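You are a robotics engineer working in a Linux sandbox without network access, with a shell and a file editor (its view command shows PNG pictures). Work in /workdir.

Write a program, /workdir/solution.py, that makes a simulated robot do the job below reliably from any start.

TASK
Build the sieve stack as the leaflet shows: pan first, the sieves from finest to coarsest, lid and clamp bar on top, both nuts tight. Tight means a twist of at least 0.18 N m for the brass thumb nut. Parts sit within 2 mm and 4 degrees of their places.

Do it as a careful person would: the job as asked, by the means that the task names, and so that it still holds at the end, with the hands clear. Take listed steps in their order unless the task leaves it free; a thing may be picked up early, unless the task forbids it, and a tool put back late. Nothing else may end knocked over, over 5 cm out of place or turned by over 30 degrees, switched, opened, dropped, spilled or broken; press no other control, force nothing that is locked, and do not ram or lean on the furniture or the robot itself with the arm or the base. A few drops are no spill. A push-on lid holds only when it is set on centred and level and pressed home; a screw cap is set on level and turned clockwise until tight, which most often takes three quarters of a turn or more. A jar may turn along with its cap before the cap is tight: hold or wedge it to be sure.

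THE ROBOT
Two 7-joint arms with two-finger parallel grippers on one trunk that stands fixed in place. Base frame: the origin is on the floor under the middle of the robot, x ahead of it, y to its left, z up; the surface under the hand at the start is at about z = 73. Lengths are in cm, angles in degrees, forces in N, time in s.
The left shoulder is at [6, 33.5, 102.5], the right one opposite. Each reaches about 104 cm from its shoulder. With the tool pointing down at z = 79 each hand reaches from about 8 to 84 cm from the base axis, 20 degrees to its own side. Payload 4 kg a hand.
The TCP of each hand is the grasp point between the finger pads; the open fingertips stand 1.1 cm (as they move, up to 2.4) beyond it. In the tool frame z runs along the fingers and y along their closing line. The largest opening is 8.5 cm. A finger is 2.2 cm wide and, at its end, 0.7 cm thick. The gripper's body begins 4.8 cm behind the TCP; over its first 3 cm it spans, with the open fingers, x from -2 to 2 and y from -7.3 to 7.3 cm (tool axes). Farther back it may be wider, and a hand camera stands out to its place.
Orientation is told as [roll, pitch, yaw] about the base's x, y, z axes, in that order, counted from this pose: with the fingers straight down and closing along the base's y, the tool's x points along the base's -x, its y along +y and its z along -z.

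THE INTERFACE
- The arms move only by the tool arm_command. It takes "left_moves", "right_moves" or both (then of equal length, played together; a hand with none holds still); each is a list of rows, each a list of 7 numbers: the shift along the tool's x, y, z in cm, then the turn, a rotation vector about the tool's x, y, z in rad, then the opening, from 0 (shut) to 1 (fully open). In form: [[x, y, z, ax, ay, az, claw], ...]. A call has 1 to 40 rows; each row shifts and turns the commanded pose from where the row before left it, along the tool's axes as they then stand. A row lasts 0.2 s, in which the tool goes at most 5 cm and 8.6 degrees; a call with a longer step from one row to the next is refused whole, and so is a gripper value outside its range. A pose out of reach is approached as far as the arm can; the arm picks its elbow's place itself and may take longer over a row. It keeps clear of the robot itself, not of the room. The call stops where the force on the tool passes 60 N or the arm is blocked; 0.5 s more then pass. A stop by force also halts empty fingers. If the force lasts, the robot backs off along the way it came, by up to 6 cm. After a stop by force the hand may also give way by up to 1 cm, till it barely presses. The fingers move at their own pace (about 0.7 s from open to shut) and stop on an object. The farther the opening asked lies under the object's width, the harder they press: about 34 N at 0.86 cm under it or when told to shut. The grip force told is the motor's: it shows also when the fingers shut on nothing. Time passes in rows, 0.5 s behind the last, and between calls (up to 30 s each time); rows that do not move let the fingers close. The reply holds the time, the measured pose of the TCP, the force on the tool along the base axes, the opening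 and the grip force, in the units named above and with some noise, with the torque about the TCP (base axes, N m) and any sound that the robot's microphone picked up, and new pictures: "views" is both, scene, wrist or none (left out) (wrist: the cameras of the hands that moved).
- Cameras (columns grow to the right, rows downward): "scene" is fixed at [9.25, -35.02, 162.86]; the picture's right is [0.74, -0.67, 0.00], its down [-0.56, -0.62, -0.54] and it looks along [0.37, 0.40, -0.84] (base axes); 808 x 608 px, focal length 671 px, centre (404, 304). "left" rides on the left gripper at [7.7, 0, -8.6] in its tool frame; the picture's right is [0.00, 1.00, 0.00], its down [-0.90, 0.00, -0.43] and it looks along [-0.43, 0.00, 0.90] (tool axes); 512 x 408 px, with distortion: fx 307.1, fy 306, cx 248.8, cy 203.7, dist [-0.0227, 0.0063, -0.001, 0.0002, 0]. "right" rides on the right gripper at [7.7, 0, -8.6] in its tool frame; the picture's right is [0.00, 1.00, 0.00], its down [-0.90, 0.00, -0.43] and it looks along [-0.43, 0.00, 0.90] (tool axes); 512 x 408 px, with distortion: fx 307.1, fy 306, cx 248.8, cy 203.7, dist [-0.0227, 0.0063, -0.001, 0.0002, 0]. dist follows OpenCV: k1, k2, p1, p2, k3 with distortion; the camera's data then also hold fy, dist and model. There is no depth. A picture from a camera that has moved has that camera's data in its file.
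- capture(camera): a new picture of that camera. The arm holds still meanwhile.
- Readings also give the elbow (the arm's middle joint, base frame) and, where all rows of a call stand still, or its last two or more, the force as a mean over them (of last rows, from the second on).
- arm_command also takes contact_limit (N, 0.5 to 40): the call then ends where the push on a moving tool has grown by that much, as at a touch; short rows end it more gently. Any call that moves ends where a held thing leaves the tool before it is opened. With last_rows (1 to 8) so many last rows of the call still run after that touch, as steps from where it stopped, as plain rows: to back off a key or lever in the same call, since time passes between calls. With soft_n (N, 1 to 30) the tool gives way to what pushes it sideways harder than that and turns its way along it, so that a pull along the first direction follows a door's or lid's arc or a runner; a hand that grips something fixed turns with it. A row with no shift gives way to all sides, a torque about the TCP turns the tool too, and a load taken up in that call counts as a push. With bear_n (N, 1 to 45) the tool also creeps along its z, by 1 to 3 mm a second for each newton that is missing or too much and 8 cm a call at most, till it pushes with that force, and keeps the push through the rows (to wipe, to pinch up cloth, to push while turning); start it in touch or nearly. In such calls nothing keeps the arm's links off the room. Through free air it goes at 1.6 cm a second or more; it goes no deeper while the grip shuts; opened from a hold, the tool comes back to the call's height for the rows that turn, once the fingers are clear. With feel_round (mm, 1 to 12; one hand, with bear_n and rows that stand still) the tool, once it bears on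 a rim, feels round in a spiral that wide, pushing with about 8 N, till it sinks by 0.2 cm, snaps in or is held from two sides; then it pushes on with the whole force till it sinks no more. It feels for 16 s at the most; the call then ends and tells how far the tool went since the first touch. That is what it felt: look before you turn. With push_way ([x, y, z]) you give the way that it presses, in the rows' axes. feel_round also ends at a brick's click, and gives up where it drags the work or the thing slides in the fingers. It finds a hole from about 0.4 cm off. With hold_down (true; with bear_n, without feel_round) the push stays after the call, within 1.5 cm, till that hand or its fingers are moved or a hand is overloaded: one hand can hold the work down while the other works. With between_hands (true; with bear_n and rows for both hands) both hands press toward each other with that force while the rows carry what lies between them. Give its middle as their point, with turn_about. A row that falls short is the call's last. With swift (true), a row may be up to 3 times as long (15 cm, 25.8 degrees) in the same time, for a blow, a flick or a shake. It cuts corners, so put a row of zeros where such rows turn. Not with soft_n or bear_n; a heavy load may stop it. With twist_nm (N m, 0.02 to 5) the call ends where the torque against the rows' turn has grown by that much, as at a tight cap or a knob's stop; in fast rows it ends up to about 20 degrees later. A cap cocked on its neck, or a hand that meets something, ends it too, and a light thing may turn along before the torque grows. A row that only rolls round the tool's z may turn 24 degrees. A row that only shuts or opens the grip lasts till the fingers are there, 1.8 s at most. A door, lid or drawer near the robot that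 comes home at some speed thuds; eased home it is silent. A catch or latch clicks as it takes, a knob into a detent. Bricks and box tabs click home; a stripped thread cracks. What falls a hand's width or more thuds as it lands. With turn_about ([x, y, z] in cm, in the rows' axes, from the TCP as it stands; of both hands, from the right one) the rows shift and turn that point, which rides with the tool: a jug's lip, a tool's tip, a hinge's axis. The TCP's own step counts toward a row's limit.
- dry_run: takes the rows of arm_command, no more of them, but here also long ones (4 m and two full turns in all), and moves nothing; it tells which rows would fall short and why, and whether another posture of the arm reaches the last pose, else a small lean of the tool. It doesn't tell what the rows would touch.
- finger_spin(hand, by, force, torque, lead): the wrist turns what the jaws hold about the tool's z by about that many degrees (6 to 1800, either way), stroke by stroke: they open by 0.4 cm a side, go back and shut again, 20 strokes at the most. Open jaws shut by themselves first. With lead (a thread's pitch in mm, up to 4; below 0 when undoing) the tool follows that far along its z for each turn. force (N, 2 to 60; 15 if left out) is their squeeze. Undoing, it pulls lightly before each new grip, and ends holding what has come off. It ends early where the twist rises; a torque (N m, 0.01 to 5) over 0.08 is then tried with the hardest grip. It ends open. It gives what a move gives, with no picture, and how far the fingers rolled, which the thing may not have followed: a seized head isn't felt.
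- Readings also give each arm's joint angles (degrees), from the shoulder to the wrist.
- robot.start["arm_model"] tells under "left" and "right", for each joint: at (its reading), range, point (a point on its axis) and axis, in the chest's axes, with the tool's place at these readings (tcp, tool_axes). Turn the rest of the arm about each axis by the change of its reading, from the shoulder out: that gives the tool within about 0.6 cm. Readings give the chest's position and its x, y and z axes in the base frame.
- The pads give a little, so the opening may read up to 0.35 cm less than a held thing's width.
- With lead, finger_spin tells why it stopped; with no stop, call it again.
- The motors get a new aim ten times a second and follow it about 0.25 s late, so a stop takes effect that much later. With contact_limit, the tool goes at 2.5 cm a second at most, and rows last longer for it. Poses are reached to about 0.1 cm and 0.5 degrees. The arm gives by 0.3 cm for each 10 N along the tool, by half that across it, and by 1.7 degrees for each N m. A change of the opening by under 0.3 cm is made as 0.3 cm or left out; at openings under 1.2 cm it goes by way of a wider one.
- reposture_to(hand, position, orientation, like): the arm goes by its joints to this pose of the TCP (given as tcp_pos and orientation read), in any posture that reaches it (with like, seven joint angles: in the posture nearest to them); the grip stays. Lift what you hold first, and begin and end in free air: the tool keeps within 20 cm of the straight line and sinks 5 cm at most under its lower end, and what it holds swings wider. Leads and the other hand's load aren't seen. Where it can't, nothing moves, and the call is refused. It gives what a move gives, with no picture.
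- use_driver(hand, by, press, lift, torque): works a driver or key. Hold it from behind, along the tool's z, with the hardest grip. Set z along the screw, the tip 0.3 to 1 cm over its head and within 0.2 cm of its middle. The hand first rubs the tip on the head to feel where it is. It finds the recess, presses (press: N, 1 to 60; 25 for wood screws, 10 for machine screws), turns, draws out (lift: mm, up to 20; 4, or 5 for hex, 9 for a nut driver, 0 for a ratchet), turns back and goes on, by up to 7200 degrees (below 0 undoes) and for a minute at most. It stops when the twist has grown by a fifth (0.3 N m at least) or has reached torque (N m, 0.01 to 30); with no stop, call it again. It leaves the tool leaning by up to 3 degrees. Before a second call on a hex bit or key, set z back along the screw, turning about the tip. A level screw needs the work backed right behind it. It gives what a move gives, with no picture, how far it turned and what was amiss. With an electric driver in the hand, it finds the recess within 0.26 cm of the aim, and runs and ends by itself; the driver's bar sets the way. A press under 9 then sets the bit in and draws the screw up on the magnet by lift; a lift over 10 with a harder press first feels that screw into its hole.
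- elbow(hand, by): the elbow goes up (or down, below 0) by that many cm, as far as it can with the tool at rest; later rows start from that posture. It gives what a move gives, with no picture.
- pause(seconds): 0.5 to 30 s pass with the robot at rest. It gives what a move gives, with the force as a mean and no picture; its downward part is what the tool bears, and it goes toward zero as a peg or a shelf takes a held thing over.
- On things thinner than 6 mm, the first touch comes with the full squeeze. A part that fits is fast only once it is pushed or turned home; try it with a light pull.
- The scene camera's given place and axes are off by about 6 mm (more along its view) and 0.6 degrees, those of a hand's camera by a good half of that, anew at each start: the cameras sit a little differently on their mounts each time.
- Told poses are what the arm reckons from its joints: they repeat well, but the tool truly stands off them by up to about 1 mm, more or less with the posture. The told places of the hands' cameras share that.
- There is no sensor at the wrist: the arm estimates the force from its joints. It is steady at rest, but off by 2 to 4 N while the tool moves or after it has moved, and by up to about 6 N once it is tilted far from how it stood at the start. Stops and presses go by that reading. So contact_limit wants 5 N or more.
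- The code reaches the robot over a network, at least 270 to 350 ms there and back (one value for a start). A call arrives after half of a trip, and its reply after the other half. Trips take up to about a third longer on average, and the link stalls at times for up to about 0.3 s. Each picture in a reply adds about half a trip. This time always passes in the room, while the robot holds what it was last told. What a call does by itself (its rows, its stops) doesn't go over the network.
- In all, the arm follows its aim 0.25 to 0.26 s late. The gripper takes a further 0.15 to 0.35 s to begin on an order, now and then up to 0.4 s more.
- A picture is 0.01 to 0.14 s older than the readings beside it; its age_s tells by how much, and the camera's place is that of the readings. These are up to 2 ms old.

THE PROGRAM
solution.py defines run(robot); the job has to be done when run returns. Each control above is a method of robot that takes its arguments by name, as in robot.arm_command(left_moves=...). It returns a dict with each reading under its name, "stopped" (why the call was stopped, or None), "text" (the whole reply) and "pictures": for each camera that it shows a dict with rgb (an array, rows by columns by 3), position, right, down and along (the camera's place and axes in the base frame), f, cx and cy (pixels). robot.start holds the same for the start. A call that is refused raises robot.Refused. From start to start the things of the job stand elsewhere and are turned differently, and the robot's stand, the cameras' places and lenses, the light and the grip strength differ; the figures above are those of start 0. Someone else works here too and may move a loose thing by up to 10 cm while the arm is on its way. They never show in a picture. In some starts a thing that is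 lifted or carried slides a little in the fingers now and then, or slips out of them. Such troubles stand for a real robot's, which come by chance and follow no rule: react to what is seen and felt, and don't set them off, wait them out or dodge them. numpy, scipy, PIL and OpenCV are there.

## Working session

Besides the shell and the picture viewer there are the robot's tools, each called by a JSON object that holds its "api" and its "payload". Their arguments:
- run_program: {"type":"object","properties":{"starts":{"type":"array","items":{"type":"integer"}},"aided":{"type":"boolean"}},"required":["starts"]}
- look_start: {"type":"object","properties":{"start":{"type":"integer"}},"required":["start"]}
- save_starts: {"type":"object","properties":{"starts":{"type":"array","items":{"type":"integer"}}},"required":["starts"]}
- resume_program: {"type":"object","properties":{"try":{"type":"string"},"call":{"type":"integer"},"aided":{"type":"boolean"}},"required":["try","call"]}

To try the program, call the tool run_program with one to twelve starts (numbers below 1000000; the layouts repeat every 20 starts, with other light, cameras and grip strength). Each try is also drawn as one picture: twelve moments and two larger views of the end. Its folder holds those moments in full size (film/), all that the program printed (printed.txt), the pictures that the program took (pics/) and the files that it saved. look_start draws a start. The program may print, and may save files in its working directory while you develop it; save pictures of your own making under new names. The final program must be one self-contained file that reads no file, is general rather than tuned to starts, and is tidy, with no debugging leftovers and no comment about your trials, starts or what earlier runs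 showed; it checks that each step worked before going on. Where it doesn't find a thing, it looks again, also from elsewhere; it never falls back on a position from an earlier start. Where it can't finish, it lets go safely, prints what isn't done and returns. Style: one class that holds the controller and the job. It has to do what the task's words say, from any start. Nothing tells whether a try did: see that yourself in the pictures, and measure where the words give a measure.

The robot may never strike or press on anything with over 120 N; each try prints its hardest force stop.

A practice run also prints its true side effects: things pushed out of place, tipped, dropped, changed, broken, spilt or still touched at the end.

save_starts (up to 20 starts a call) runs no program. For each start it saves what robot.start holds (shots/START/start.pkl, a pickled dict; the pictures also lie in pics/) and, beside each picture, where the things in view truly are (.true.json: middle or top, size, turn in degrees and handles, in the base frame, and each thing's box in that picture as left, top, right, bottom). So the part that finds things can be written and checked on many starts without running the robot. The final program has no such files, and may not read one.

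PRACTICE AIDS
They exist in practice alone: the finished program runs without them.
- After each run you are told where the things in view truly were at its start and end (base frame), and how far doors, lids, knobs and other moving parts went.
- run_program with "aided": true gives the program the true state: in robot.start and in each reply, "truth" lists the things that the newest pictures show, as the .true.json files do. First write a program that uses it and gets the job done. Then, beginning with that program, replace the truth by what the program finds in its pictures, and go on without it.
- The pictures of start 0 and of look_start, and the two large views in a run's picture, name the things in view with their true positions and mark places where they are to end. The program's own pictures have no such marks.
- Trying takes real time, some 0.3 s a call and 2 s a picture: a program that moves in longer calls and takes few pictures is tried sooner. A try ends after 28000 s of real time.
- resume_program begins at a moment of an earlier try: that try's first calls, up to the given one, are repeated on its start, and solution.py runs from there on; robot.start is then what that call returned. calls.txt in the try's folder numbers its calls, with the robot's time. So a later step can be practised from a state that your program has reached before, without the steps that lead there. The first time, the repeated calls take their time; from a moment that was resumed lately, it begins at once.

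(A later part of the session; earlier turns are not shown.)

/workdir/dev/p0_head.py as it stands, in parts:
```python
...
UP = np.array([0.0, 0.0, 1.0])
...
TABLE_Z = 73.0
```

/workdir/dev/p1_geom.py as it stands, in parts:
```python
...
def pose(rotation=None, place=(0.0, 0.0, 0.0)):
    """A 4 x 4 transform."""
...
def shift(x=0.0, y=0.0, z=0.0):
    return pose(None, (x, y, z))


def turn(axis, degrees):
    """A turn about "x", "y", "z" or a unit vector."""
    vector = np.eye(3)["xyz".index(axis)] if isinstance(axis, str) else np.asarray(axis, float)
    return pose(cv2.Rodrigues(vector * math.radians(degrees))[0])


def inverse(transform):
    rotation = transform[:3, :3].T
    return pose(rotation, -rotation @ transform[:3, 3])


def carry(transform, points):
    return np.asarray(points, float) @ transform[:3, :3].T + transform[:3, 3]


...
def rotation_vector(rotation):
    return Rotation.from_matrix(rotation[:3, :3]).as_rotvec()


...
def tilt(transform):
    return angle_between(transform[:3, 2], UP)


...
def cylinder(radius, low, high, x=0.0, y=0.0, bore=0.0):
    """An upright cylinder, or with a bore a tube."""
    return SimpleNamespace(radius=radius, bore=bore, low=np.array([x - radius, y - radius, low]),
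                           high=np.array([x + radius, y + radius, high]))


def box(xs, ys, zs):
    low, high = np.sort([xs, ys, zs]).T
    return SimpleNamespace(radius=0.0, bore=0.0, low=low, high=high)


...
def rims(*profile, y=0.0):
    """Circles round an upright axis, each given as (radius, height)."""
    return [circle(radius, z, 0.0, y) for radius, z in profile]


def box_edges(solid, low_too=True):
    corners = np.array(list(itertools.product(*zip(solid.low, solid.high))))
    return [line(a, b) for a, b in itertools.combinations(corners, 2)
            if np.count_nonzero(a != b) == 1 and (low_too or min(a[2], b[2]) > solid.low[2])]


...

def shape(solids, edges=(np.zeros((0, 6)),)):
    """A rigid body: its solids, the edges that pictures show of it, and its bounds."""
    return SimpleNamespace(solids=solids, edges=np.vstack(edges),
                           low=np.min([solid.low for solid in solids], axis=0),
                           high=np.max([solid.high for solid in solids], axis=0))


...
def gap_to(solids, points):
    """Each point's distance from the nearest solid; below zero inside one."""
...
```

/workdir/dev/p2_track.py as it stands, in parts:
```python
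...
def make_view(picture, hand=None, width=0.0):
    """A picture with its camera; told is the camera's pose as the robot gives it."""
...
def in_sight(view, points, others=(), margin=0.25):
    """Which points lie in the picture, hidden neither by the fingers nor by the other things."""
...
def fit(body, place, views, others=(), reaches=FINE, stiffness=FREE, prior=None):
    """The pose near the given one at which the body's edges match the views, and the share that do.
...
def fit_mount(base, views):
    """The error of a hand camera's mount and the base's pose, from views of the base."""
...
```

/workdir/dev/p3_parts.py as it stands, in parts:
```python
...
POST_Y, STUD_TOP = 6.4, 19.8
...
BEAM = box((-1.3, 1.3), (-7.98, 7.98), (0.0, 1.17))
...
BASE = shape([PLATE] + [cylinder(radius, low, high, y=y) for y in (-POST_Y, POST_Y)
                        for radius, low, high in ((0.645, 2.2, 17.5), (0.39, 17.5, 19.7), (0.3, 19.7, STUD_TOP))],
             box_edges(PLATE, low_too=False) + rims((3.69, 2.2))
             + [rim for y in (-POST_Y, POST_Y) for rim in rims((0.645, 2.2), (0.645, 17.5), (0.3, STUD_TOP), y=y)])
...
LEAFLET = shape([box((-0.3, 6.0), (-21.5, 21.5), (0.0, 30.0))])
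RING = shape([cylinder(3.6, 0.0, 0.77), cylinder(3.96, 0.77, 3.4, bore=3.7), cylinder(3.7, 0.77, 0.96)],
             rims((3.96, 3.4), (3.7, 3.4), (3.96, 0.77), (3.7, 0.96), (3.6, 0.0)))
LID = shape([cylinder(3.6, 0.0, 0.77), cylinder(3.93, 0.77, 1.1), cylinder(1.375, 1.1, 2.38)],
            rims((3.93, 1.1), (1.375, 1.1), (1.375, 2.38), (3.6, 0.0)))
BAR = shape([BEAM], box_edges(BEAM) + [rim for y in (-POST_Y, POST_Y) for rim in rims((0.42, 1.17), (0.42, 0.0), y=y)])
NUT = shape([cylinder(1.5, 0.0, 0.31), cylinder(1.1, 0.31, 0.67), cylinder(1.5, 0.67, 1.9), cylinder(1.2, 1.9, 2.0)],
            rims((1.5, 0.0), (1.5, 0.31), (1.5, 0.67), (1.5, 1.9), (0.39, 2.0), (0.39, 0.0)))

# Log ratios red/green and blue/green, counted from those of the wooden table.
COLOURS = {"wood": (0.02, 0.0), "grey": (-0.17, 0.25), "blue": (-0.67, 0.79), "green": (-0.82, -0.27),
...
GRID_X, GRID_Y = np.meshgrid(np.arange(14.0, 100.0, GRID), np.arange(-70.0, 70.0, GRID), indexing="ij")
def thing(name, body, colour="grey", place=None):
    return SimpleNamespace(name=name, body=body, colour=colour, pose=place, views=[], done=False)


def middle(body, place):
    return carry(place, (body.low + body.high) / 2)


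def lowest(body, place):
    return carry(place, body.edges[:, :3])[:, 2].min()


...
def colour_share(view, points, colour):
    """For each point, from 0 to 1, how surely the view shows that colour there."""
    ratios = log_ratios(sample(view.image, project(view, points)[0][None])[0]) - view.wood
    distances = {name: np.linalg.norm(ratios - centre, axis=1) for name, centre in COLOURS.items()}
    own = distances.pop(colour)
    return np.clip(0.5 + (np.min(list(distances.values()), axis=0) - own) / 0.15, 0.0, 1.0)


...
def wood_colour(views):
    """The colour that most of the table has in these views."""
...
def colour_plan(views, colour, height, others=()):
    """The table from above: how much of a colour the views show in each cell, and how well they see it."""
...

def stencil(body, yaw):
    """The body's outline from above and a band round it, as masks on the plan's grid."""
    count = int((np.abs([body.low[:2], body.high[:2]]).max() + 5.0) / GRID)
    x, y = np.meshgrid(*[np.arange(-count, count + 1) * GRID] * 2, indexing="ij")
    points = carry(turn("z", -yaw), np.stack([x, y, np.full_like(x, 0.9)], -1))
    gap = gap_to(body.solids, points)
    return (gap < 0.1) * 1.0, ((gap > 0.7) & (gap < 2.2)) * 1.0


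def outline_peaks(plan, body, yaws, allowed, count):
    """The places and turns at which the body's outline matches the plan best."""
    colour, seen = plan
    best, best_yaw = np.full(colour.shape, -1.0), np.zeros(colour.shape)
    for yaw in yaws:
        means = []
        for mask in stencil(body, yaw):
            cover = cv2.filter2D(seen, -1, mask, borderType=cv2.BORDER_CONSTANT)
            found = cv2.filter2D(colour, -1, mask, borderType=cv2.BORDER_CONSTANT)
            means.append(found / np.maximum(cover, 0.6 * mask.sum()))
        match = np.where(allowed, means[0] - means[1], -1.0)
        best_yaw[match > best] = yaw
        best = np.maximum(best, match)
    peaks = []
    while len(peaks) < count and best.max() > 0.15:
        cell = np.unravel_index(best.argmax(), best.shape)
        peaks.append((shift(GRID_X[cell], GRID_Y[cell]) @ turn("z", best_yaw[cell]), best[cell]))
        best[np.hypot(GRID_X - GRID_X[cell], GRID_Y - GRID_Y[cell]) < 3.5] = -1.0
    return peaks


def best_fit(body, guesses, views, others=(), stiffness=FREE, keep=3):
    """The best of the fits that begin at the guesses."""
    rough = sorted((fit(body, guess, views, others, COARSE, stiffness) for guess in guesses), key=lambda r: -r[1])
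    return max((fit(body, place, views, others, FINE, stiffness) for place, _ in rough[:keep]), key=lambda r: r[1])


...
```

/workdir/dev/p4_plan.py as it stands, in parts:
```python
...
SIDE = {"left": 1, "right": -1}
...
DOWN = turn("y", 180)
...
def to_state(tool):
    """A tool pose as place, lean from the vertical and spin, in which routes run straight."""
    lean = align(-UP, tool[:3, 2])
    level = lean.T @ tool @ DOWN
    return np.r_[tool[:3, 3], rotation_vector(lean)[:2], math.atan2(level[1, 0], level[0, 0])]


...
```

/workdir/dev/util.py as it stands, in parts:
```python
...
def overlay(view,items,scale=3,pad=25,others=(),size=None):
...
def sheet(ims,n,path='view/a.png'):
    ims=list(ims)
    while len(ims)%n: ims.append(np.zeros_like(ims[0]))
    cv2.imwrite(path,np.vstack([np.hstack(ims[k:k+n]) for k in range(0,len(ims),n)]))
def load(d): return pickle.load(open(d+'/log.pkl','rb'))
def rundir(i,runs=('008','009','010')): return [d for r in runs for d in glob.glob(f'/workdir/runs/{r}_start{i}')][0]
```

```bash
cd /workdir && cat > /tmp/a.py <<'E'
import sys; sys.path.insert(0,'dev')
from util import *
def T(s,h): return pose(Rotation.from_euler('xyz',s[h+'_orientation'],degrees=True).as_matrix()@np.diag([-1.,1,-1]),s[h+'_tcp_pos'])
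for i in (0,14):
  log=load(rundir(i))
  for h in ('left','right')[:1+(i==0)]:
    C=None; print(i,h)
    for n,t,k,r in log[1:]:
        if n=='arm_command' and h+'_moves' in k:
            M=make_view(r['pictures'][h],h,8.5).tool if r.get('pictures') else None
            if C is None: C=M; continue
            for row in k[h+'_moves']: C=C@pose(Rotation.from_rotvec(row[3:6]).as_matrix(),row[:3])
            if M is not None: print(' ',str(t)[:14],(M[:3,3]-C[:3,3])*10,np.degrees(rotation_vector(M@inverse(C))).round(2),M[:3,3].round(0),r[h+'_force'])
E
python3 /tmp/a.py
```

```text
0 left
  calib [ 0.723 -0.036 -0.338] [-0.26 -0.04  0.15] [43.  9. 99.] [1.6, 0.8, 0.6]
  calib [0.693 0.064 0.617] [-0.27  0.03  0.26] [43.  9. 99.] [-1.1, 0.5, 1.1]
  calib [1.411 0.223 0.734] [-0.54  0.06 -0.14] [44.  9. 99.] [1.4, -0.3, 1.5]
  calib [ 1.166 -0.307  1.46 ] [-0.42 -0.04  0.22] [43.  9. 99.] [0.5, 0.0, 0.5]
  calib [1.001 0.771 1.042] [-0.29  0.27  0.15] [ 55.   4. 101.] [-0.4, 2.4, 0.7]
  calib [ 1.337 -0.138  2.23 ] [-0.38  0.1   0.12] [45. -2. 98.] [0.1, -1.4, 1.7]
  calib [1.558 0.388 1.104] [-0.26  0.    0.06] [ 51.   9. 101.] [-1.7, 1.5, -1.0]
  calib [1.768 0.116 1.305] [-0.08  0.21  0.25] [ 44.   9. 101.] [-2.1, 2.2, 1.7]
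  survey [ 1.225 -0.089  1.194] [-0.28  0.34  0.33] [ 61.  10. 100.] [0.0, 0.6, -0.9]
  survey [0.625 0.406 0.133] [-0.32 -0.12  0.  ] [57. 29. 98.] [-1.4, 0.8, 1.6]
  survey [-0.117  0.388 -0.377] [-0.3   0.25  0.07] [51. 38. 97.] [-3.1, 2.6, 0.7]
  survey [ 0.152 -0.032  0.828] [-0.2   0.18  0.05] [49. 22. 97.] [-1.8, 1.7, 1.4]
  ('close', 'med [ 0.057 -0.293 -1.004] [-0.41  0.18  0.14] [52. 40. 85.] [-0.6, 1.4, 0.0]
  ('close', 'bra [ 0.185 -0.173 -0.319] [-0.34  0.18  0.22] [65. 33. 82.] [-2.6, 1.3, 0.7]
  ('close', 'bra [ 0.213 -1.243  0.064] [-0.19  0.23 -0.11] [64. 29. 84.] [-0.2, -0.2, 2.4]
  ('close', 'bra [-0.573 -0.084 -0.598] [-0.49  0.04  0.31] [65. 30. 84.] [0.8, -0.1, 1.0]
  ('close', 'coa [ 0.018 -0.613  0.909] [-0.21 -0.15 -0.09] [45. 24. 85.] [-0.7, -0.8, 0.7]
  ('close', 'fin [ 0.078 -0.552  0.064] [-0.17  0.15 -0.14] [62. 21. 85.] [-0.3, 1.2, 0.5]
  ('close', 'cla [ 0.36  -1.107  1.665] [-0.1   0.08 -0.21] [61.  4. 84.] [0.3, 0.8, 1.6]
0 right
  calib [ 0.228  0.14  -1.153] [0.19 0.21 0.03] [43. -1. 99.] [0.9, -0.9, -1.7]
  calib [ 0.172  0.073 -1.119] [ 0.36 -0.09 -0.14] [43. -1. 99.] [0.1, -2.8, -0.9]
  calib [-0.25   0.007 -0.534] [ 0.31 -0.02 -0.14] [43. -1. 99.] [1.9, -1.6, -3.7]
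  calib [-0.324 -0.256 -0.373] [ 0.48  0.01 -0.14] [43. -1. 99.] [0.2, -1.4, -1.7]
  calib [-0.946 -0.06  -0.409] [ 0.25 -0.13 -0.04] [ 42.   6. 101.] [-0.6, -4.7, -3.1]
  calib [-0.813 -0.06   0.051] [ 0.59 -0.11  0.  ] [45.  9. 98.] [0.1, -5.0, 0.4]
  calib [-0.43  -0.323 -0.941] [0.39 0.17 0.03] [ 51.  -1. 101.] [-0.3, -0.4, -1.5]
  survey [-1.067 -0.426 -0.138] [0.25 0.05 0.03] [ 61.  -2. 100.] [0.7, -2.6, -1.3]
  survey [-0.207 -0.187 -1.043] [ 0.43 -0.23  0.11] [ 57. -22.  98.] [1.6, -0.9, -1.5]
  survey [-0.442  0.306 -1.565] [ 0.2   0.11 -0.09] [ 51. -30.  97.] [2.4, 0.7, -2.3]
  survey [-0.768  0.464 -1.607] [ 0.22 -0.15  0.  ] [ 49. -14.  97.] [-0.9, -1.1, -1.8]
  ('close', 'bra [ 0.372  0.318 -2.334] [ 0.19 -0.04 -0.07] [ 66. -34.  82.] [0.8, -0.5, -1.3]
  ('close', 'bra [ 0.133  1.089 -1.079] [ 0.23 -0.18  0.34] [ 64. -31.  84.] [-0.9, -4.3, -2.5]
  ('close', 'bra [-0.906  1.326 -1.97 ] [0.5  0.02 0.25] [ 66. -31.  84.] [2.3, -1.0, 0.9]
  ('close', 'fin [-0.639  0.33  -1.924] [ 0.46 -0.28  0.14] [ 44. -33.  85.] [2.3, -1.9, -0.5]
  ('close', 'sie [-0.439  1.004 -1.933] [ 0.36 -0.07  0.06] [ 56. -23.  84.] [0.5, -2.9, -1.2]
  ('close', 'bot [-1.039  0.382 -1.46 ] [ 0.24 -0.17 -0.  ] [ 43. -21.  85.] [-0.4, -1.2, -0.5]
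14 left
  calib [0.345 0.333 0.06 ] [ 0.02  0.13 -0.08] [53. 19. 99.] [3.8, 0.9, -1.2]
  calib [0.02  0.598 0.417] [-0.25 -0.08 -0.08] [53. 19. 99.] [3.7, 0.8, -1.7]
  calib [0.091 0.98  0.129] [-0.38 -0.05  0.06] [53. 19. 99.] [2.6, -0.1, -1.5]
  calib [-0.112  0.914 -0.326] [-0.44  0.04 -0.24] [53. 19. 99.] [2.7, -0.3, -0.1]
  calib [0.252 0.667 0.442] [ 0.09 -0.14 -0.05] [55.  9. 98.] [-0.6, 1.4, -3.2]
  calib [0.664 1.113 0.823] [-0.33 -0.19  0.  ] [ 61.  19. 102.] [3.2, 0.8, 0.0]
  calib [0.444 0.89  0.079] [-0.07 -0.02  0.09] [ 54.  19. 101.] [2.0, 0.2, -1.4]
  survey [0.724 0.632 0.086] [-0.23 -0.01  0.03] [ 70.  20. 100.] [2.5, -0.8, 0.3]
  survey [ 0.559  1.134 -1.253] [-0.18  0.1  -0.08] [67. 40. 98.] [3.0, -0.6, -1.2]
  survey [ 0.236  0.854 -0.855] [-0.04  0.01  0.01] [61. 48. 97.] [1.7, -0.1, -0.2]
  survey [ 0.361  1.384 -0.18 ] [-0.18 -0.03  0.03] [59. 33. 97.] [1.6, 0.9, 0.0]
  ('close', 'med [ 0.031  0.494 -1.381] [-0.18 -0.2   0.04] [56. 47. 85.] [1.8, 0.2, -1.1]
  ('close', 'bra [ 0.012  0.011 -2.057] [-0.28  0.1   0.04] [73. 45. 82.] [3.5, 1.8, 0.2]
  ('close', 'bra [-0.109  0.037 -0.348] [-0.16 -0.06 -0.25] [74. 42. 84.] [3.1, 0.1, -2.6]
  ('close', 'bra [ 0.293 -0.169 -1.501] [-0.01 -0.14 -0.2 ] [75. 43. 84.] [1.1, 0.0, -1.4]
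  ('close', 'fin [ 0.43   0.441 -0.364] [-0.26  0.09 -0.36] [74. 34. 85.] [2.0, 2.4, -2.6]
  ('close', 'fin [ 0.086  0.112 -0.523] [-0.29 -0.09 -0.13] [73. 30. 87.] [3.1, -1.3, -1.9]
  ('close', 'coa [ 0.291  0.748 -1.096] [-0.05  0.05 -0.17] [48. 33. 85.] [2.2, 2.5, -3.2]
  ('close', 'coa [ 0.28   0.113 -0.436] [-0.1  -0.16 -0.15] [47. 30. 87.] [2.2, 1.4, -2.6]
  ('close', 'cla [ 0.149  0.713 -0.422] [ 0.1   0.15 -0.16] [73. 16. 84.] [2.6, 1.5, 0.3]
```

```bash
cd /workdir && cat >> dev/p3_parts.py <<'E'


def find_leaflet(views, base):
    """The pose of the leaflet that leans behind the base, or None where the views do not show it."""
    plan = colour_plan(views, "grey", TABLE_Z, [base])
    foot = shape([box((0.0, 3.0), (-21.0, 21.0), (0.0, 1.0))])
    peaks = outline_peaks(plan, foot, range(-32, 33, 2), GRID_X > base.pose[0, 3] + 12.0, 1, behind=False)
    return shift(z=TABLE_Z) @ peaks[0][0] @ turn("y", 27) if peaks and peaks[0][1] > 0.4 else None


def lying_guesses(body, spot, leans):
    """Poses in which the body may lie over a spot; leans lists (degrees, in how many directions)."""
    guesses = []
    for lean, count in leans:
        for heading in np.arange(count) * 360.0 / count:
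            place = spot @ turn((math.cos(math.radians(heading)), math.sin(math.radians(heading)), 0.0), lean)
            place = place @ shift(*-middle(body, np.eye(4)))
            guesses.append(shift(z=TABLE_Z + (0.1 if lean % 90 else 0.7) - lowest(body, place)) @ place)
    return guesses


def shows_colour(part, place, views):
    """The share of the part that has its colour in the views."""
    centre = middle(part.body, np.eye(4))
    points = carry(place, centre + 0.88 * (part.body.edges[:, :3] - centre))
    shares = [colour_share(view, points, part.colour)[in_sight(view, points)] for view in views]
    return np.concatenate(shares).sum() / (sum(map(len, shares)) + 5)


def views_of(place, views, count):
    """The views that show a place best."""
    showing = [view for view in views if in_sight(view, place[None, :3, 3] + UP)[0]]
    return sorted(showing, key=lambda view: np.linalg.norm(view.camera[:3, 3] - place[:3, 3]))[:count]


def find_part(part, views, others, allowed):
    """The part's pose and how well it matches, searched for over the allowed cells of the plan."""
    plan = colour_plan(views, part.colour, TABLE_Z + 0.7 + 0.6 * part.body.high[2], others[:1])
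    for other in others:
        cells = np.stack([GRID_X, GRID_Y, np.full_like(GRID_X, middle(other.body, other.pose)[2])], -1)
        cells = carry(inverse(other.pose), cells)
        cells[..., 2] = 0.85
        allowed = allowed & (gap_to(other.body.solids, cells) > 0.7 * part.body.high[0])
    best = None, 0.0
    peaks = outline_peaks(plan, part.body, range(-90, 90, 6) if part.body is BAR else [0], allowed, 3)
    for spot, match in peaks:
        near = views_of(shift(z=TABLE_Z + 1.0) @ spot, views, 4)
        if match < 0.5 * peaks[0][1] or not near:
            continue
        place, score = best_fit(part.body, lying_guesses(part.body, spot, LEANS[id(part.body)]), near, others)
        if score > best[1] and abs(lowest(part.body, place) - TABLE_Z - 0.5) < 1.2 and shows_colour(part, place, near) > 0.25:
            best = place, score
    return best
E
python3 - <<'E'
s=open('dev/p3_parts.py').read()
s=s.replace("def stencil(body, yaw):","def stencil(body, yaw, behind):")
s=s.replace("return (gap < 0.1) * 1.0, ((gap > 0.7) & (gap < 2.2)) * 1.0","return (gap < 0.1) * 1.0, ((gap > 0.7) & (gap < 2.2) & (behind | (points[..., 0] < 0))) * 1.0")
s=s.replace("def outline_peaks(plan, body, yaws, allowed, count):","def outline_peaks(plan, body, yaws, allowed, count, behind=True):")
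s=s.replace("stencil(body, yaw):","stencil(body, yaw, behind):")
s=s.replace("# Log ratios","LEANS = {id(RING): [(0,1),(13,4)], id(LID): [(0,1),(13,4)], id(BAR): [(0,1),(7,4)], id(NUT): [(0,1),(26,6),(90,8),(180,1)]}\n# Log ratios")
open('dev/p3_parts.py','w').write(s)
E
cat >> dev/util.py <<'E'
def truth_of(log):
    T=[]
    for n,t,k,r in log:
        for x in r.get('truth',[]):
            if not any(x['name']==u['name'] and np.linalg.norm(np.array(x['centre'])-u['centre'])<3 for u in T): T.append(x)
    return T
def setup(i):
    log=load(rundir(i)); V=[]
    for n,t,k,r in log[1:]:
        for h in r.get('pictures',{}):
            v=make_view(r['pictures'][h],h,r[h+'_width']); v.tag=t; V.append(v)
    T=truth_of(log); b=[t for t in T if 'base' in t['name']][0]['centre']; base=thing('base',BASE,place=shift(b[0],b[1],74))
    f=f'/workdir/dev/cache/m{i}.pkl'
    if not os.path.exists(f):
        os.makedirs('/workdir/dev/cache',exist_ok=True)
        pickle.dump({h:fit_mount(base,[v for v in V if v.hand==h and v.tag=='calib']) for h in SIDE},open(f,'wb'))
    M=pickle.load(open(f,'rb'))
    for h in SIDE:
        for v in V:
            if v.hand==h: v.camera=v.told@M[h][0]
        w=wood_colour([v for v in V if v.hand==h and v.tag=='survey'])
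        for v in V:
            if v.hand==h: v.wood=w
    return V,T,base
KINDS=[('finest sieve',RING,'blue'),('fine sieve',RING,'green'),('medium sieve',RING,'gold'),('coarse sieve',RING,'red'),('sieve lid',LID,'grey'),('bottom pan',RING,'grey'),('clamp bar',BAR,'grey'),('brass thumb nut',NUT,'gold'),('brass thumb nut',NUT,'gold')]
E
cat > dev/t9.py <<'E'
from util import *
cv2.setNumThreads(1)
def one(i):
    V,T,base=setup(i); t0=time.time(); views=[v for v in V if v.tag in('calib','survey','home')]; out=[]
    lf=find_leaflet(views,base); tl=[t for t in T if 'leaf' in t['name']]
    if tl:
        L=shift(tl[0]['centre'][0],tl[0]['centre'][1],73)@turn('z',tl[0]['yaw']+90)@shift(-9.6)
        out.append('leaf '+('None' if lf is None else str(((inverse(L)@lf)[:2,3]).round(1))+' %.0f'%(np.degrees(to_state(lf@turn('y',-27)@DOWN)[5])-tl[0]['yaw']-90)))
    else: out.append('leaf ? '+str(lf is not None))
    others=[base]; allowed=(np.abs(GRID_X-base.pose[0,3]-4)<22)&(np.abs(GRID_Y-base.pose[1,3])<50)
    if lf is not None: allowed&=carry(inverse(lf@turn('y',-27)),np.stack([GRID_X,GRID_Y,GRID_X*0],-1))[...,0]<-1
    res=[]
    for n,b,c in KINDS:
        p=thing(n,b,c); pl,sc=find_part(p,views,others,allowed)
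        if pl is None: out.append(n[:6]+' NONE'); continue
        p.pose=pl; others.append(p); m=middle(b,pl); t=min([t for t in T if t['name']==n],key=lambda t:np.linalg.norm(m-t['centre'])); e=np.linalg.norm(m-t['centre'])
        out.append('%s %.1f %.0f/%d %.2f%s'%(n[:6],e,tilt(pl),t['tilt'],sc,' !!' if e>.4 or abs(tilt(pl)-t['tilt'])>8 else '')); res.append((n,pl))
    pickle.dump(res,open(f'dev/cache/s{i}.pkl','wb'))
    return '%d %.0fs '%(i,time.time()-t0)+' | '.join(out)
if __name__=='__main__':
    from multiprocessing import Pool
    with Pool(2) as P:
        for r in P.imap(one,[int(a) for a in sys.argv[1:]] or range(20)): print(r)
E
OMP_NUM_THREADS=1 OPENBLAS_NUM_THREADS=1 python3 dev/t9.py
```

```text
0 19s leaf [0.7 0.9] -1 | finest 0.1 1/0 0.53 | fine s 0.1 0/0 0.56 | medium 0.1 0/0 0.62 | coarse 0.1 0/0 0.66 | sieve  0.1 0/0 0.86 | bottom 0.1 0/0 0.63 | clamp  0.1 1/0 0.69 | brass  0.1 21/23 0.62 | brass  0.5 102/91 0.45 !!
1 20s leaf [0.5 0.7] -1 | finest 0.3 8/0 0.53 | fine s 0.2 0/0 0.50 | medium 0.1 12/13 0.59 | coarse 0.2 0/0 0.62 | sieve  0.3 1/0 0.71 | bottom 0.2 1/0 0.50 | clamp  0.1 0/0 0.69 | brass  0.3 4/0 0.64 | brass  0.2 3/0 0.63
2 17s leaf [ 0.5 -0.2] -1 | finest 0.1 1/0 0.65 | fine s 0.3 4/0 0.43 | medium 0.1 11/11 0.68 | coarse 0.1 0/0 0.76 | sieve  0.2 1/0 0.59 | bottom 0.2 13/14 0.42 | clamp  0.2 11/0 0.47 !! | brass  0.1 2/0 0.74 | brass  0.3 3/0 0.58
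3 18s leaf [ 0.6 -0.2] 0 | finest 0.1 0/0 0.66 | fine s 0.1 1/0 0.52 | medium 0.1 11/11 0.71 | coarse 0.1 0/0 0.79 | sieve  0.1 0/0 0.84 | bottom 0.1 0/0 0.50 | clamp  0.1 0/0 0.77 | brass  0.2 4/0 0.65 | brass  0.1 0/0 0.63
4 18s leaf [ 0.8 -0.2] 0 | finest 0.1 0/0 0.48 | fine s 0.2 15/14 0.42 | medium 0.1 0/0 0.59 | coarse 0.2 0/0 0.55 | sieve  0.3 2/0 0.61 | bottom 0.2 0/0 0.58 | clamp  0.6 18/16 0.45 !! | brass  0.1 2/0 0.63 | brass  0.2 97/90 0.54
5 18s leaf [ 0.6 -0. ] 1 | finest 0.2 0/0 0.60 | fine s 0.2 0/0 0.49 | medium 0.2 11/12 0.65 | coarse 0.2 0/0 0.62 | sieve  0.1 1/0 0.72 | bottom 0.1 1/0 0.48 | clamp  0.1 2/0 0.52 | brass  0.2 5/0 0.66 | brass  0.2 23/25 0.61
6 20s leaf [0.7 0.7] 0 | finest 0.1 1/0 0.56 | fine s 0.1 14/14 0.47 | medium 0.1 0/0 0.60 | coarse 0.1 0/0 0.73 | sieve  0.2 0/0 0.75 | bottom 0.1 14/15 0.49 | clamp  0.0 2/0 0.57 | brass  0.1 3/0 0.69 | brass  0.1 1/0 0.62
7 18s leaf [0.6 0. ] 0 | finest 0.1 0/0 0.69 | fine s 0.2 19/17 0.42 | medium 0.1 12/13 0.55 | coarse 0.1 13/13 0.58 | sieve  0.2 0/0 0.73 | bottom 0.3 1/0 0.48 | clamp  0.2 2/0 0.54 | brass  0.1 1/0 0.70 | brass  0.2 33/32 0.63
8 20s leaf [ 0.7 -0. ] -1 | finest 0.2 6/0 0.52 | fine s 0.2 1/0 0.51 | medium 0.1 0/0 0.69 | coarse 0.1 1/0 0.64 | sieve  0.2 0/0 0.81 | bottom 0.2 0/0 0.63 | clamp  0.4 0/0 0.65 | brass  0.1 0/0 0.73 | brass  0.2 1/0 0.70
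9 18s leaf [0.7 0.2] -1 | finest 0.2 17/15 0.46 | fine s 0.2 1/0 0.42 | medium 0.2 13/12 0.48 | coarse 0.2 1/0 0.48 | sieve  0.1 0/0 0.64 | bottom 0.1 0/0 0.60 | clamp  0.3 2/0 0.57 | brass  0.0 3/0 0.60 | brass  0.1 95/90 0.48
10 19s leaf [0.4 0. ] 0 | finest 0.3 7/0 0.51 | fine s 0.1 0/0 0.61 | medium 0.2 10/10 0.60 | coarse 0.2 0/0 0.50 | sieve  0.2 1/0 0.72 | bottom 0.1 0/0 0.70 | clamp  0.4 10/10 0.73 | brass  0.1 1/0 0.73 | brass  0.2 3/0 0.62
11 18s leaf [0.6 0.1] 1 | finest 0.2 9/0 0.51 !! | fine s 0.1 1/0 0.44 | medium 0.1 0/0 0.59 | coarse 0.1 0/0 0.57 | sieve  0.3 2/0 0.63 | bottom 0.3 0/0 0.47 | clamp  0.0 1/0 0.67 | brass  0.2 3/0 0.67 | brass  0.3 3/0 0.52
12 18s leaf [0.6 0.1] 0 | finest 0.1 7/0 0.54 | fine s 0.3 6/0 0.46 | medium 0.1 13/13 0.60 | coarse 0.1 0/0 0.63 | sieve  0.2 1/0 0.59 | bottom 0.1 0/0 0.72 | clamp  0.2 2/0 0.62 | brass  0.1 31/32 0.68 | brass  0.1 1/0 0.66
13 19s leaf [0.8 0. ] 0 | finest 0.1 0/0 0.64 | fine s 0.0 14/15 0.51 | medium 0.1 0/0 0.70 | coarse 0.1 0/0 0.77 | sieve  0.1 1/0 0.68 | bottom 0.1 16/16 0.51 | clamp  0.1 1/0 0.70 | brass  0.1 2/0 0.74 | brass  0.1 1/0 0.66
14 19s leaf [ 0.8 -0.3] 0 | finest 0.1 16/16 0.50 | fine s 0.3 8/0 0.58 !! | medium 0.1 0/0 0.65 | coarse 0.2 14/13 0.60 | sieve  0.2 14/15 0.61 | bottom 0.1 0/0 0.74 | clamp  0.4 1/0 0.64 | brass  0.2 4/0 0.64 | brass  0.3 28/26 0.61
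15 18s leaf [0.7 0.3] 0 | finest 0.1 1/0 0.58 | fine s 0.1 1/0 0.60 | medium 0.1 14/14 0.54 | coarse 0.2 1/0 0.56 | sieve  0.2 12/13 0.57 | bottom 0.1 0/0 0.77 | clamp  0.0 10/10 0.66 | brass  0.1 5/0 0.64 | brass  0.1 25/26 0.59
16 20s leaf [ 0.5 -0.3] 1 | finest 0.2 0/0 0.53 | fine s 0.1 0/0 0.64 | medium 0.1 0/0 0.67 | coarse 0.1 0/0 0.60 | sieve  0.2 13/14 0.61 | bottom 0.2 1/0 0.56 | clamp  0.2 1/0 0.64 | brass  0.2 31/30 0.63 | brass  0.2 3/0 0.59
17 19s leaf [0.7 0.6] 0 | finest 0.0 8/0 0.53 | fine s 0.1 3/0 0.46 | medium 0.1 9/9 0.68 | coarse 0.0 0/0 0.68 | sieve  0.1 1/0 0.61 | bottom 0.2 1/0 0.53 | clamp  0.0 3/0 0.51 | brass  0.0 1/0 0.76 | brass  0.2 3/0 0.70
18 17s leaf [ 0.4 -0.4] 1 | finest 0.2 16/16 0.56 | fine s 0.1 0/0 0.54 | medium 0.2 14/14 0.69 | coarse 0.2 0/0 0.77 | sieve  0.2 1/0 0.63 | bottom 0.2 0/0 0.64 | clamp  0.2 1/0 0.77 | brass  0.2 4/0 0.69 | brass  0.3 23/24 0.60
19 19s leaf [0.5 0.3] 0 | finest 0.1 0/0 0.65 | fine s 0.2 0/0 0.49 | medium 0.1 14/14 0.72 | coarse 0.3 8/0 0.51 | sieve  0.1 0/0 0.85 | bottom 0.1 14/15 0.58 | clamp  0.1 3/0 0.67 | brass  0.2 3/0 0.74 | brass  0.1 3/0 0.65
```

```bash
cd /workdir && python3 - <<'E'
s=open('dev/p3_parts.py').read()
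a=s.index('RING = shape'); b=s.index('# Log ratios')
s=s[:a]+'''
# The loose parts. leans: the ways they may lie, as (degrees, in how many directions). pinch: the point between
# the pads, which close along y; depth: how far beyond the TCP it is held; slants: how the tool may lean on it.
RING_SOLIDS = [cylinder(3.6, 0.0, 0.77), cylinder(3.96, 0.77, 3.4, bore=3.7), cylinder(3.7, 0.77, 0.96)]
RING_RIMS = rims((3.96, 3.4), (3.7, 3.4), (3.96, 0.77), (3.7, 0.96), (3.6, 0.0))
RING_TRAITS = dict(leans=((0, 1), (13, 4)), pinch=(0.0, 3.8, 2.5), depth=1.7, width=0.43, opening=3.0,
                   slants=(0, 9, 18))
PAN = shape(RING_SOLIDS, RING_RIMS, **RING_TRAITS)
SIEVE = shape(RING_SOLIDS, RING_RIMS + rims((3.4, 0.96)), **RING_TRAITS)
LID = shape([cylinder(3.6, 0.0, 0.77), cylinder(3.93, 0.77, 1.1), cylinder(1.375, 1.1, 2.38)],
            rims((3.93, 1.1), (1.375, 1.1), (1.375, 2.38), (3.6, 0.0)),
            leans=((0, 1), (13, 4)), pinch=(0.0, 0.0, 2.0), depth=1.7, width=2.75, opening=5.5, slants=(0, 9, 18))
BAR = shape([BEAM], box_edges(BEAM) + [rim for y in (-POST_Y, POST_Y) for rim in rims((0.42, 1.17), (0.42, 0.0), y=y)],
            leans=((0, 1), (7, 4)), pinch=(0.0, 0.0, 0.9), depth=1.7, width=2.6, opening=5.0, slants=(0, 9, 18))
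NUT = shape([cylinder(1.5, 0.0, 0.31), cylinder(1.1, 0.31, 0.67), cylinder(1.5, 0.67, 1.9), cylinder(1.2, 1.9, 2.0)],
            rims((1.5, 0.0), (1.5, 0.31), (1.5, 0.67), (1.5, 1.9), (0.39, 2.0), (0.39, 0.0)),
            leans=((0, 1), (26, 6), (90, 12), (180, 1)), pinch=(0.0, 0.0, 1.2), depth=1.6, width=3.0, opening=5.0,
            slants=(0, 15, 30, 45, 60))

'''+s[b:]
s=s.replace("LEANS[id(part.body)]","part.body.leans")
open('dev/p3_parts.py','w').write(s)
s=open('dev/p1_geom.py').read()
s=s.replace("def shape(solids, edges=(np.zeros((0, 6)),)):","def shape(solids, edges=(np.zeros((0, 6)),), **traits):").replace("for solid in solids], axis=0))\n","for solid in solids], axis=0), **traits)\n")
open('dev/p1_geom.py','w').write(s)
s=open('dev/util.py').read()
s=s.replace("sieve',RING","sieve',SIEVE").replace("pan',RING","pan',PAN")
open('dev/util.py','w').write(s)
E
cat > dev/t10.py <<'E'
from util import *
cv2.setNumThreads(1)
def one(i):
    V,T,base=setup(i); res=pickle.load(open(f'dev/cache/s{i}.pkl','rb')); out=[]
    P=[thing(n,b,c,pl) for (n,b,c),(_,pl) in zip(KINDS,res)]
    for p in P:
        m=middle(p.body,p.pose); t=min([t for t in T if t['name']==p.name],key=lambda t:np.linalg.norm(m-t['centre']))
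        cv=[v for v in V if isinstance(v.tag,tuple) and np.allclose(v.tag[2],t['centre'])]
        if not cv: continue
        oth=[base]+[o for o in P if o is not p]; sv=views_of(p.pose,[v for v in V if v.tag in('calib','survey') and v.hand==cv[0].hand],3)
        g=[p.pose]+lying_guesses(p.body,shift(m[0],m[1])@turn('z',np.degrees(math.atan2(p.pose[1,0],p.pose[0,0]))),p.body.leans)
        row=[i,p.name,t['tilt']]
        for vs in (cv[:1],cv[:1]+sv,cv+sv):
            pl,sc=best_fit(p.body,g,vs,oth); row+=[np.linalg.norm((middle(p.body,pl)-t['centre'])[:2]),middle(p.body,pl)[2]-t['centre'][2],tilt(pl)-t['tilt'],sc]
        out.append(row)
    return out
if __name__=='__main__':
    from multiprocessing import Pool
    with Pool(2) as P: R=[r for o in P.imap(one,range(20)) for r in o]
    for n in dict.fromkeys(k[0] for k in KINDS):
        A=np.array([r[3:] for r in R if r[1]==n]); print(n,len(A)); print('  med',np.median(np.abs(A),0)); print('  max',np.abs(A).max(0)); print('  min score',A[:,3::4].min(0),'mean dz',A[:,1::4].mean(0))
    for r in R:
        if max(abs(r[5]),abs(r[9]),abs(r[13]))>(6 if 'nut' in r[1] else 3): print(r[:3],np.array(r[3:]).round(2))
E
OMP_NUM_THREADS=1 OPENBLAS_NUM_THREADS=1 python3 dev/t10.py
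```

```text
finest sieve 20
  med [0.075 0.043 0.542 0.648 0.081 0.094 0.353 0.656 0.081 0.094 0.339 0.656]
  max [0.185 0.091 1.041 0.676 0.181 0.181 0.757 0.71  0.159 0.181 0.757 0.71 ]
  min score [0.581 0.496 0.512] mean dz [-0.032 -0.09  -0.095]
fine sieve 20
  med [0.143 0.028 0.399 0.591 0.115 0.047 0.367 0.57  0.121 0.047 0.365 0.57 ]
  max [0.227 0.122 3.846 0.657 0.228 0.209 0.797 0.695 0.228 0.115 0.797 0.695]
  min score [0.502 0.425 0.436] mean dz [ 0.021 -0.027 -0.024]
medium sieve 20
  med [0.07  0.034 0.3   0.629 0.067 0.04  0.239 0.602 0.067 0.05  0.218 0.599]
  max [0.202 0.102 5.347 0.729 0.191 0.151 0.867 0.67  0.183 0.16  0.632 0.671]
  min score [0.415 0.465 0.455] mean dz [ 0.012 -0.041 -0.057]
coarse sieve 20
  med [0.067 0.05  0.528 0.642 0.077 0.093 0.276 0.623 0.075 0.093 0.29  0.623]
  max [0.149 0.266 2.702 0.69  0.114 0.214 5.247 0.714 0.114 0.206 5.247 0.714]
  min score [0.489 0.479 0.479] mean dz [-0.056 -0.093 -0.092]
sieve lid 20
  med [0.164 0.089 0.866 0.651 0.14  0.08  0.53  0.674 0.14  0.08  0.558 0.674]
  max [0.266 0.188 1.269 0.75  0.224 0.157 1.415 0.829 0.224 0.156 1.415 0.829]
  min score [0.582 0.576 0.564] mean dz [ 0.075 -0.078 -0.082]
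bottom pan 20
  med [0.133 0.069 0.425 0.61  0.11  0.043 0.506 0.587 0.11  0.038 0.506 0.59 ]
  max [0.234 0.176 1.119 0.67  0.199 0.173 1.421 0.719 0.199 0.173 1.421 0.719]
  min score [0.393 0.406 0.411] mean dz [ 0.059 -0.019 -0.02 ]
clamp bar 19
  med [0.071 0.079 1.41  0.563 0.059 0.13  0.629 0.678 0.059 0.115 0.586 0.687]
  max [0.218 0.2   7.403 0.658 0.176 0.241 6.85  0.809 0.176 0.237 6.85  0.809]
  min score [0.464 0.535 0.535] mean dz [-0.083 -0.118 -0.114]
brass thumb nut 40
  med [0.094 0.127 2.196 0.597 0.087 0.083 1.144 0.619 0.095 0.041 0.592 0.643]
  max [  0.684   1.32  166.562   0.677   0.284   0.294   6.346   0.748   0.232   0.181   3.362   0.734]
  min score [0.321 0.481 0.423] mean dz [-0.215 -0.075 -0.038]
[0, 'medium sieve', 0] [ 0.12 -0.02  5.35  0.42  0.06  0.02  0.14  0.57  0.06  0.02  0.14  0.57]
[0, 'clamp bar', 0] [ 0.18 -0.15  7.4   0.59  0.18 -0.06  6.85  0.57  0.18 -0.06  6.85  0.57]
[1, 'clamp bar', 0] [ 0.05 -0.09  6.26  0.64  0.06 -0.15  0.51  0.78  0.06 -0.15  0.51  0.78]
[2, 'clamp bar', 0] [ 0.04 -0.08  5.07  0.63  0.01 -0.06  0.46  0.73  0.01 -0.06  0.46  0.73]
[3, 'clamp bar', 0] [ 0.22 -0.12  4.75  0.6   0.05 -0.14  0.59  0.81  0.05 -0.14  0.59  0.81]
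[4, 'brass thumb nut', 0] [ 0.6  -1.1  17.18  0.56  0.03 -0.14  1.8   0.58  0.05 -0.08  0.82  0.61]
[4, 'brass thumb nut', 90] [ 0.35 -1.32  7.48  0.34  0.18 -0.09  6.35  0.48  0.17 -0.02  3.36  0.42]
[7, 'medium sieve', 13] [ 0.15  0.08  5.14  0.49  0.11  0.03 -0.2   0.59  0.1  -0.03 -0.33  0.56]
[10, 'brass thumb nut', 0] [ 0.54 -1.05 20.1   0.57  0.04 -0.29  2.01  0.58  0.08 -0.16  0.27  0.61]
[11, 'brass thumb nut', 0] [  0.43  -0.98 166.56   0.66   0.08  -0.17   2.8    0.62   0.06  -0.18   2.4    0.59]
[12, 'fine sieve', 0] [ 0.2  -0.02  3.85  0.52  0.11  0.04  0.57  0.65  0.11  0.04  0.57  0.65]
[12, 'clamp bar', 0] [ 0.07 -0.17  5.31  0.53  0.08 -0.11  0.85  0.73  0.08 -0.11  0.85  0.73]
[15, 'clamp bar', 10] [ 0.07 -0.01 -3.81  0.6   0.08 -0.15  0.31  0.59  0.07 -0.09  0.17  0.59]
[19, 'coarse sieve', 0] [ 0.15 -0.27  2.7   0.49  0.1  -0.14  5.25  0.54  0.1  -0.14  5.25  0.54]
```

```bash
cd /workdir && cat > /tmp/a.py <<'E'
import sys; sys.path.insert(0,'dev')
from util import *
ims=[]
for i in (0,4,9):
    V,T,base=setup(i); t=[t for t in T if t['tilt']>80][0]; C=t['centre']
    cv=[v for v in V if isinstance(v.tag,tuple) and np.allclose(v.tag[2],C)]
    sv=views_of(shift(*C),[v for v in V if v.tag in('calib','survey') and v.hand==cv[0].hand],3)
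    pl,sc=best_fit(NUT,lying_guesses(NUT,shift(C[0],C[1]),NUT.leans),cv+sv,[base])
    fl=pl@shift(z=2)@turn('x',180)
    for vs in (sv,cv[:1]+sv,cv,cv+sv): print(i,len(vs),[(round(r[1],2),round(tilt(r[0]))) for r in (fit(NUT,p,vs) for p in (pl,fl))],pl[:3,2])
    ims+=[overlay(v,[(NUT,pl)],scale=6,size=(380,380),pad=50) for v in cv+sv[:1]]
sheet(ims,4)
E
python3 /tmp/a.py
```

```text
0 3 [(0.79, 90), (0.53, 84)] [ 0.992 -0.129 -0.005]
0 4 [(0.75, 90), (0.47, 85)] [ 0.992 -0.129 -0.005]
0 3 [(0.68, 90), (0.43, 90)] [ 0.992 -0.129 -0.005]
0 6 [(0.74, 90), (0.49, 89)] [ 0.992 -0.129 -0.005]
4 3 [(0.56, 97), (0.5, 85)] [ 0.148 -0.979 -0.136]
4 4 [(0.47, 96), (0.41, 84)] [ 0.148 -0.979 -0.136]
4 3 [(0.36, 99), (0.31, 83)] [ 0.148 -0.979 -0.136]
4 6 [(0.42, 98), (0.37, 83)] [ 0.148 -0.979 -0.136]
9 3 [(0.61, 88), (0.45, 85)] [ 0.995 -0.095  0.012]
9 4 [(0.57, 88), (0.43, 85)] [ 0.995 -0.095  0.012]
9 3 [(0.53, 89), (0.35, 87)] [ 0.995 -0.095  0.012]
9 6 [(0.56, 89), (0.39, 86)] [ 0.995 -0.095  0.012]
```

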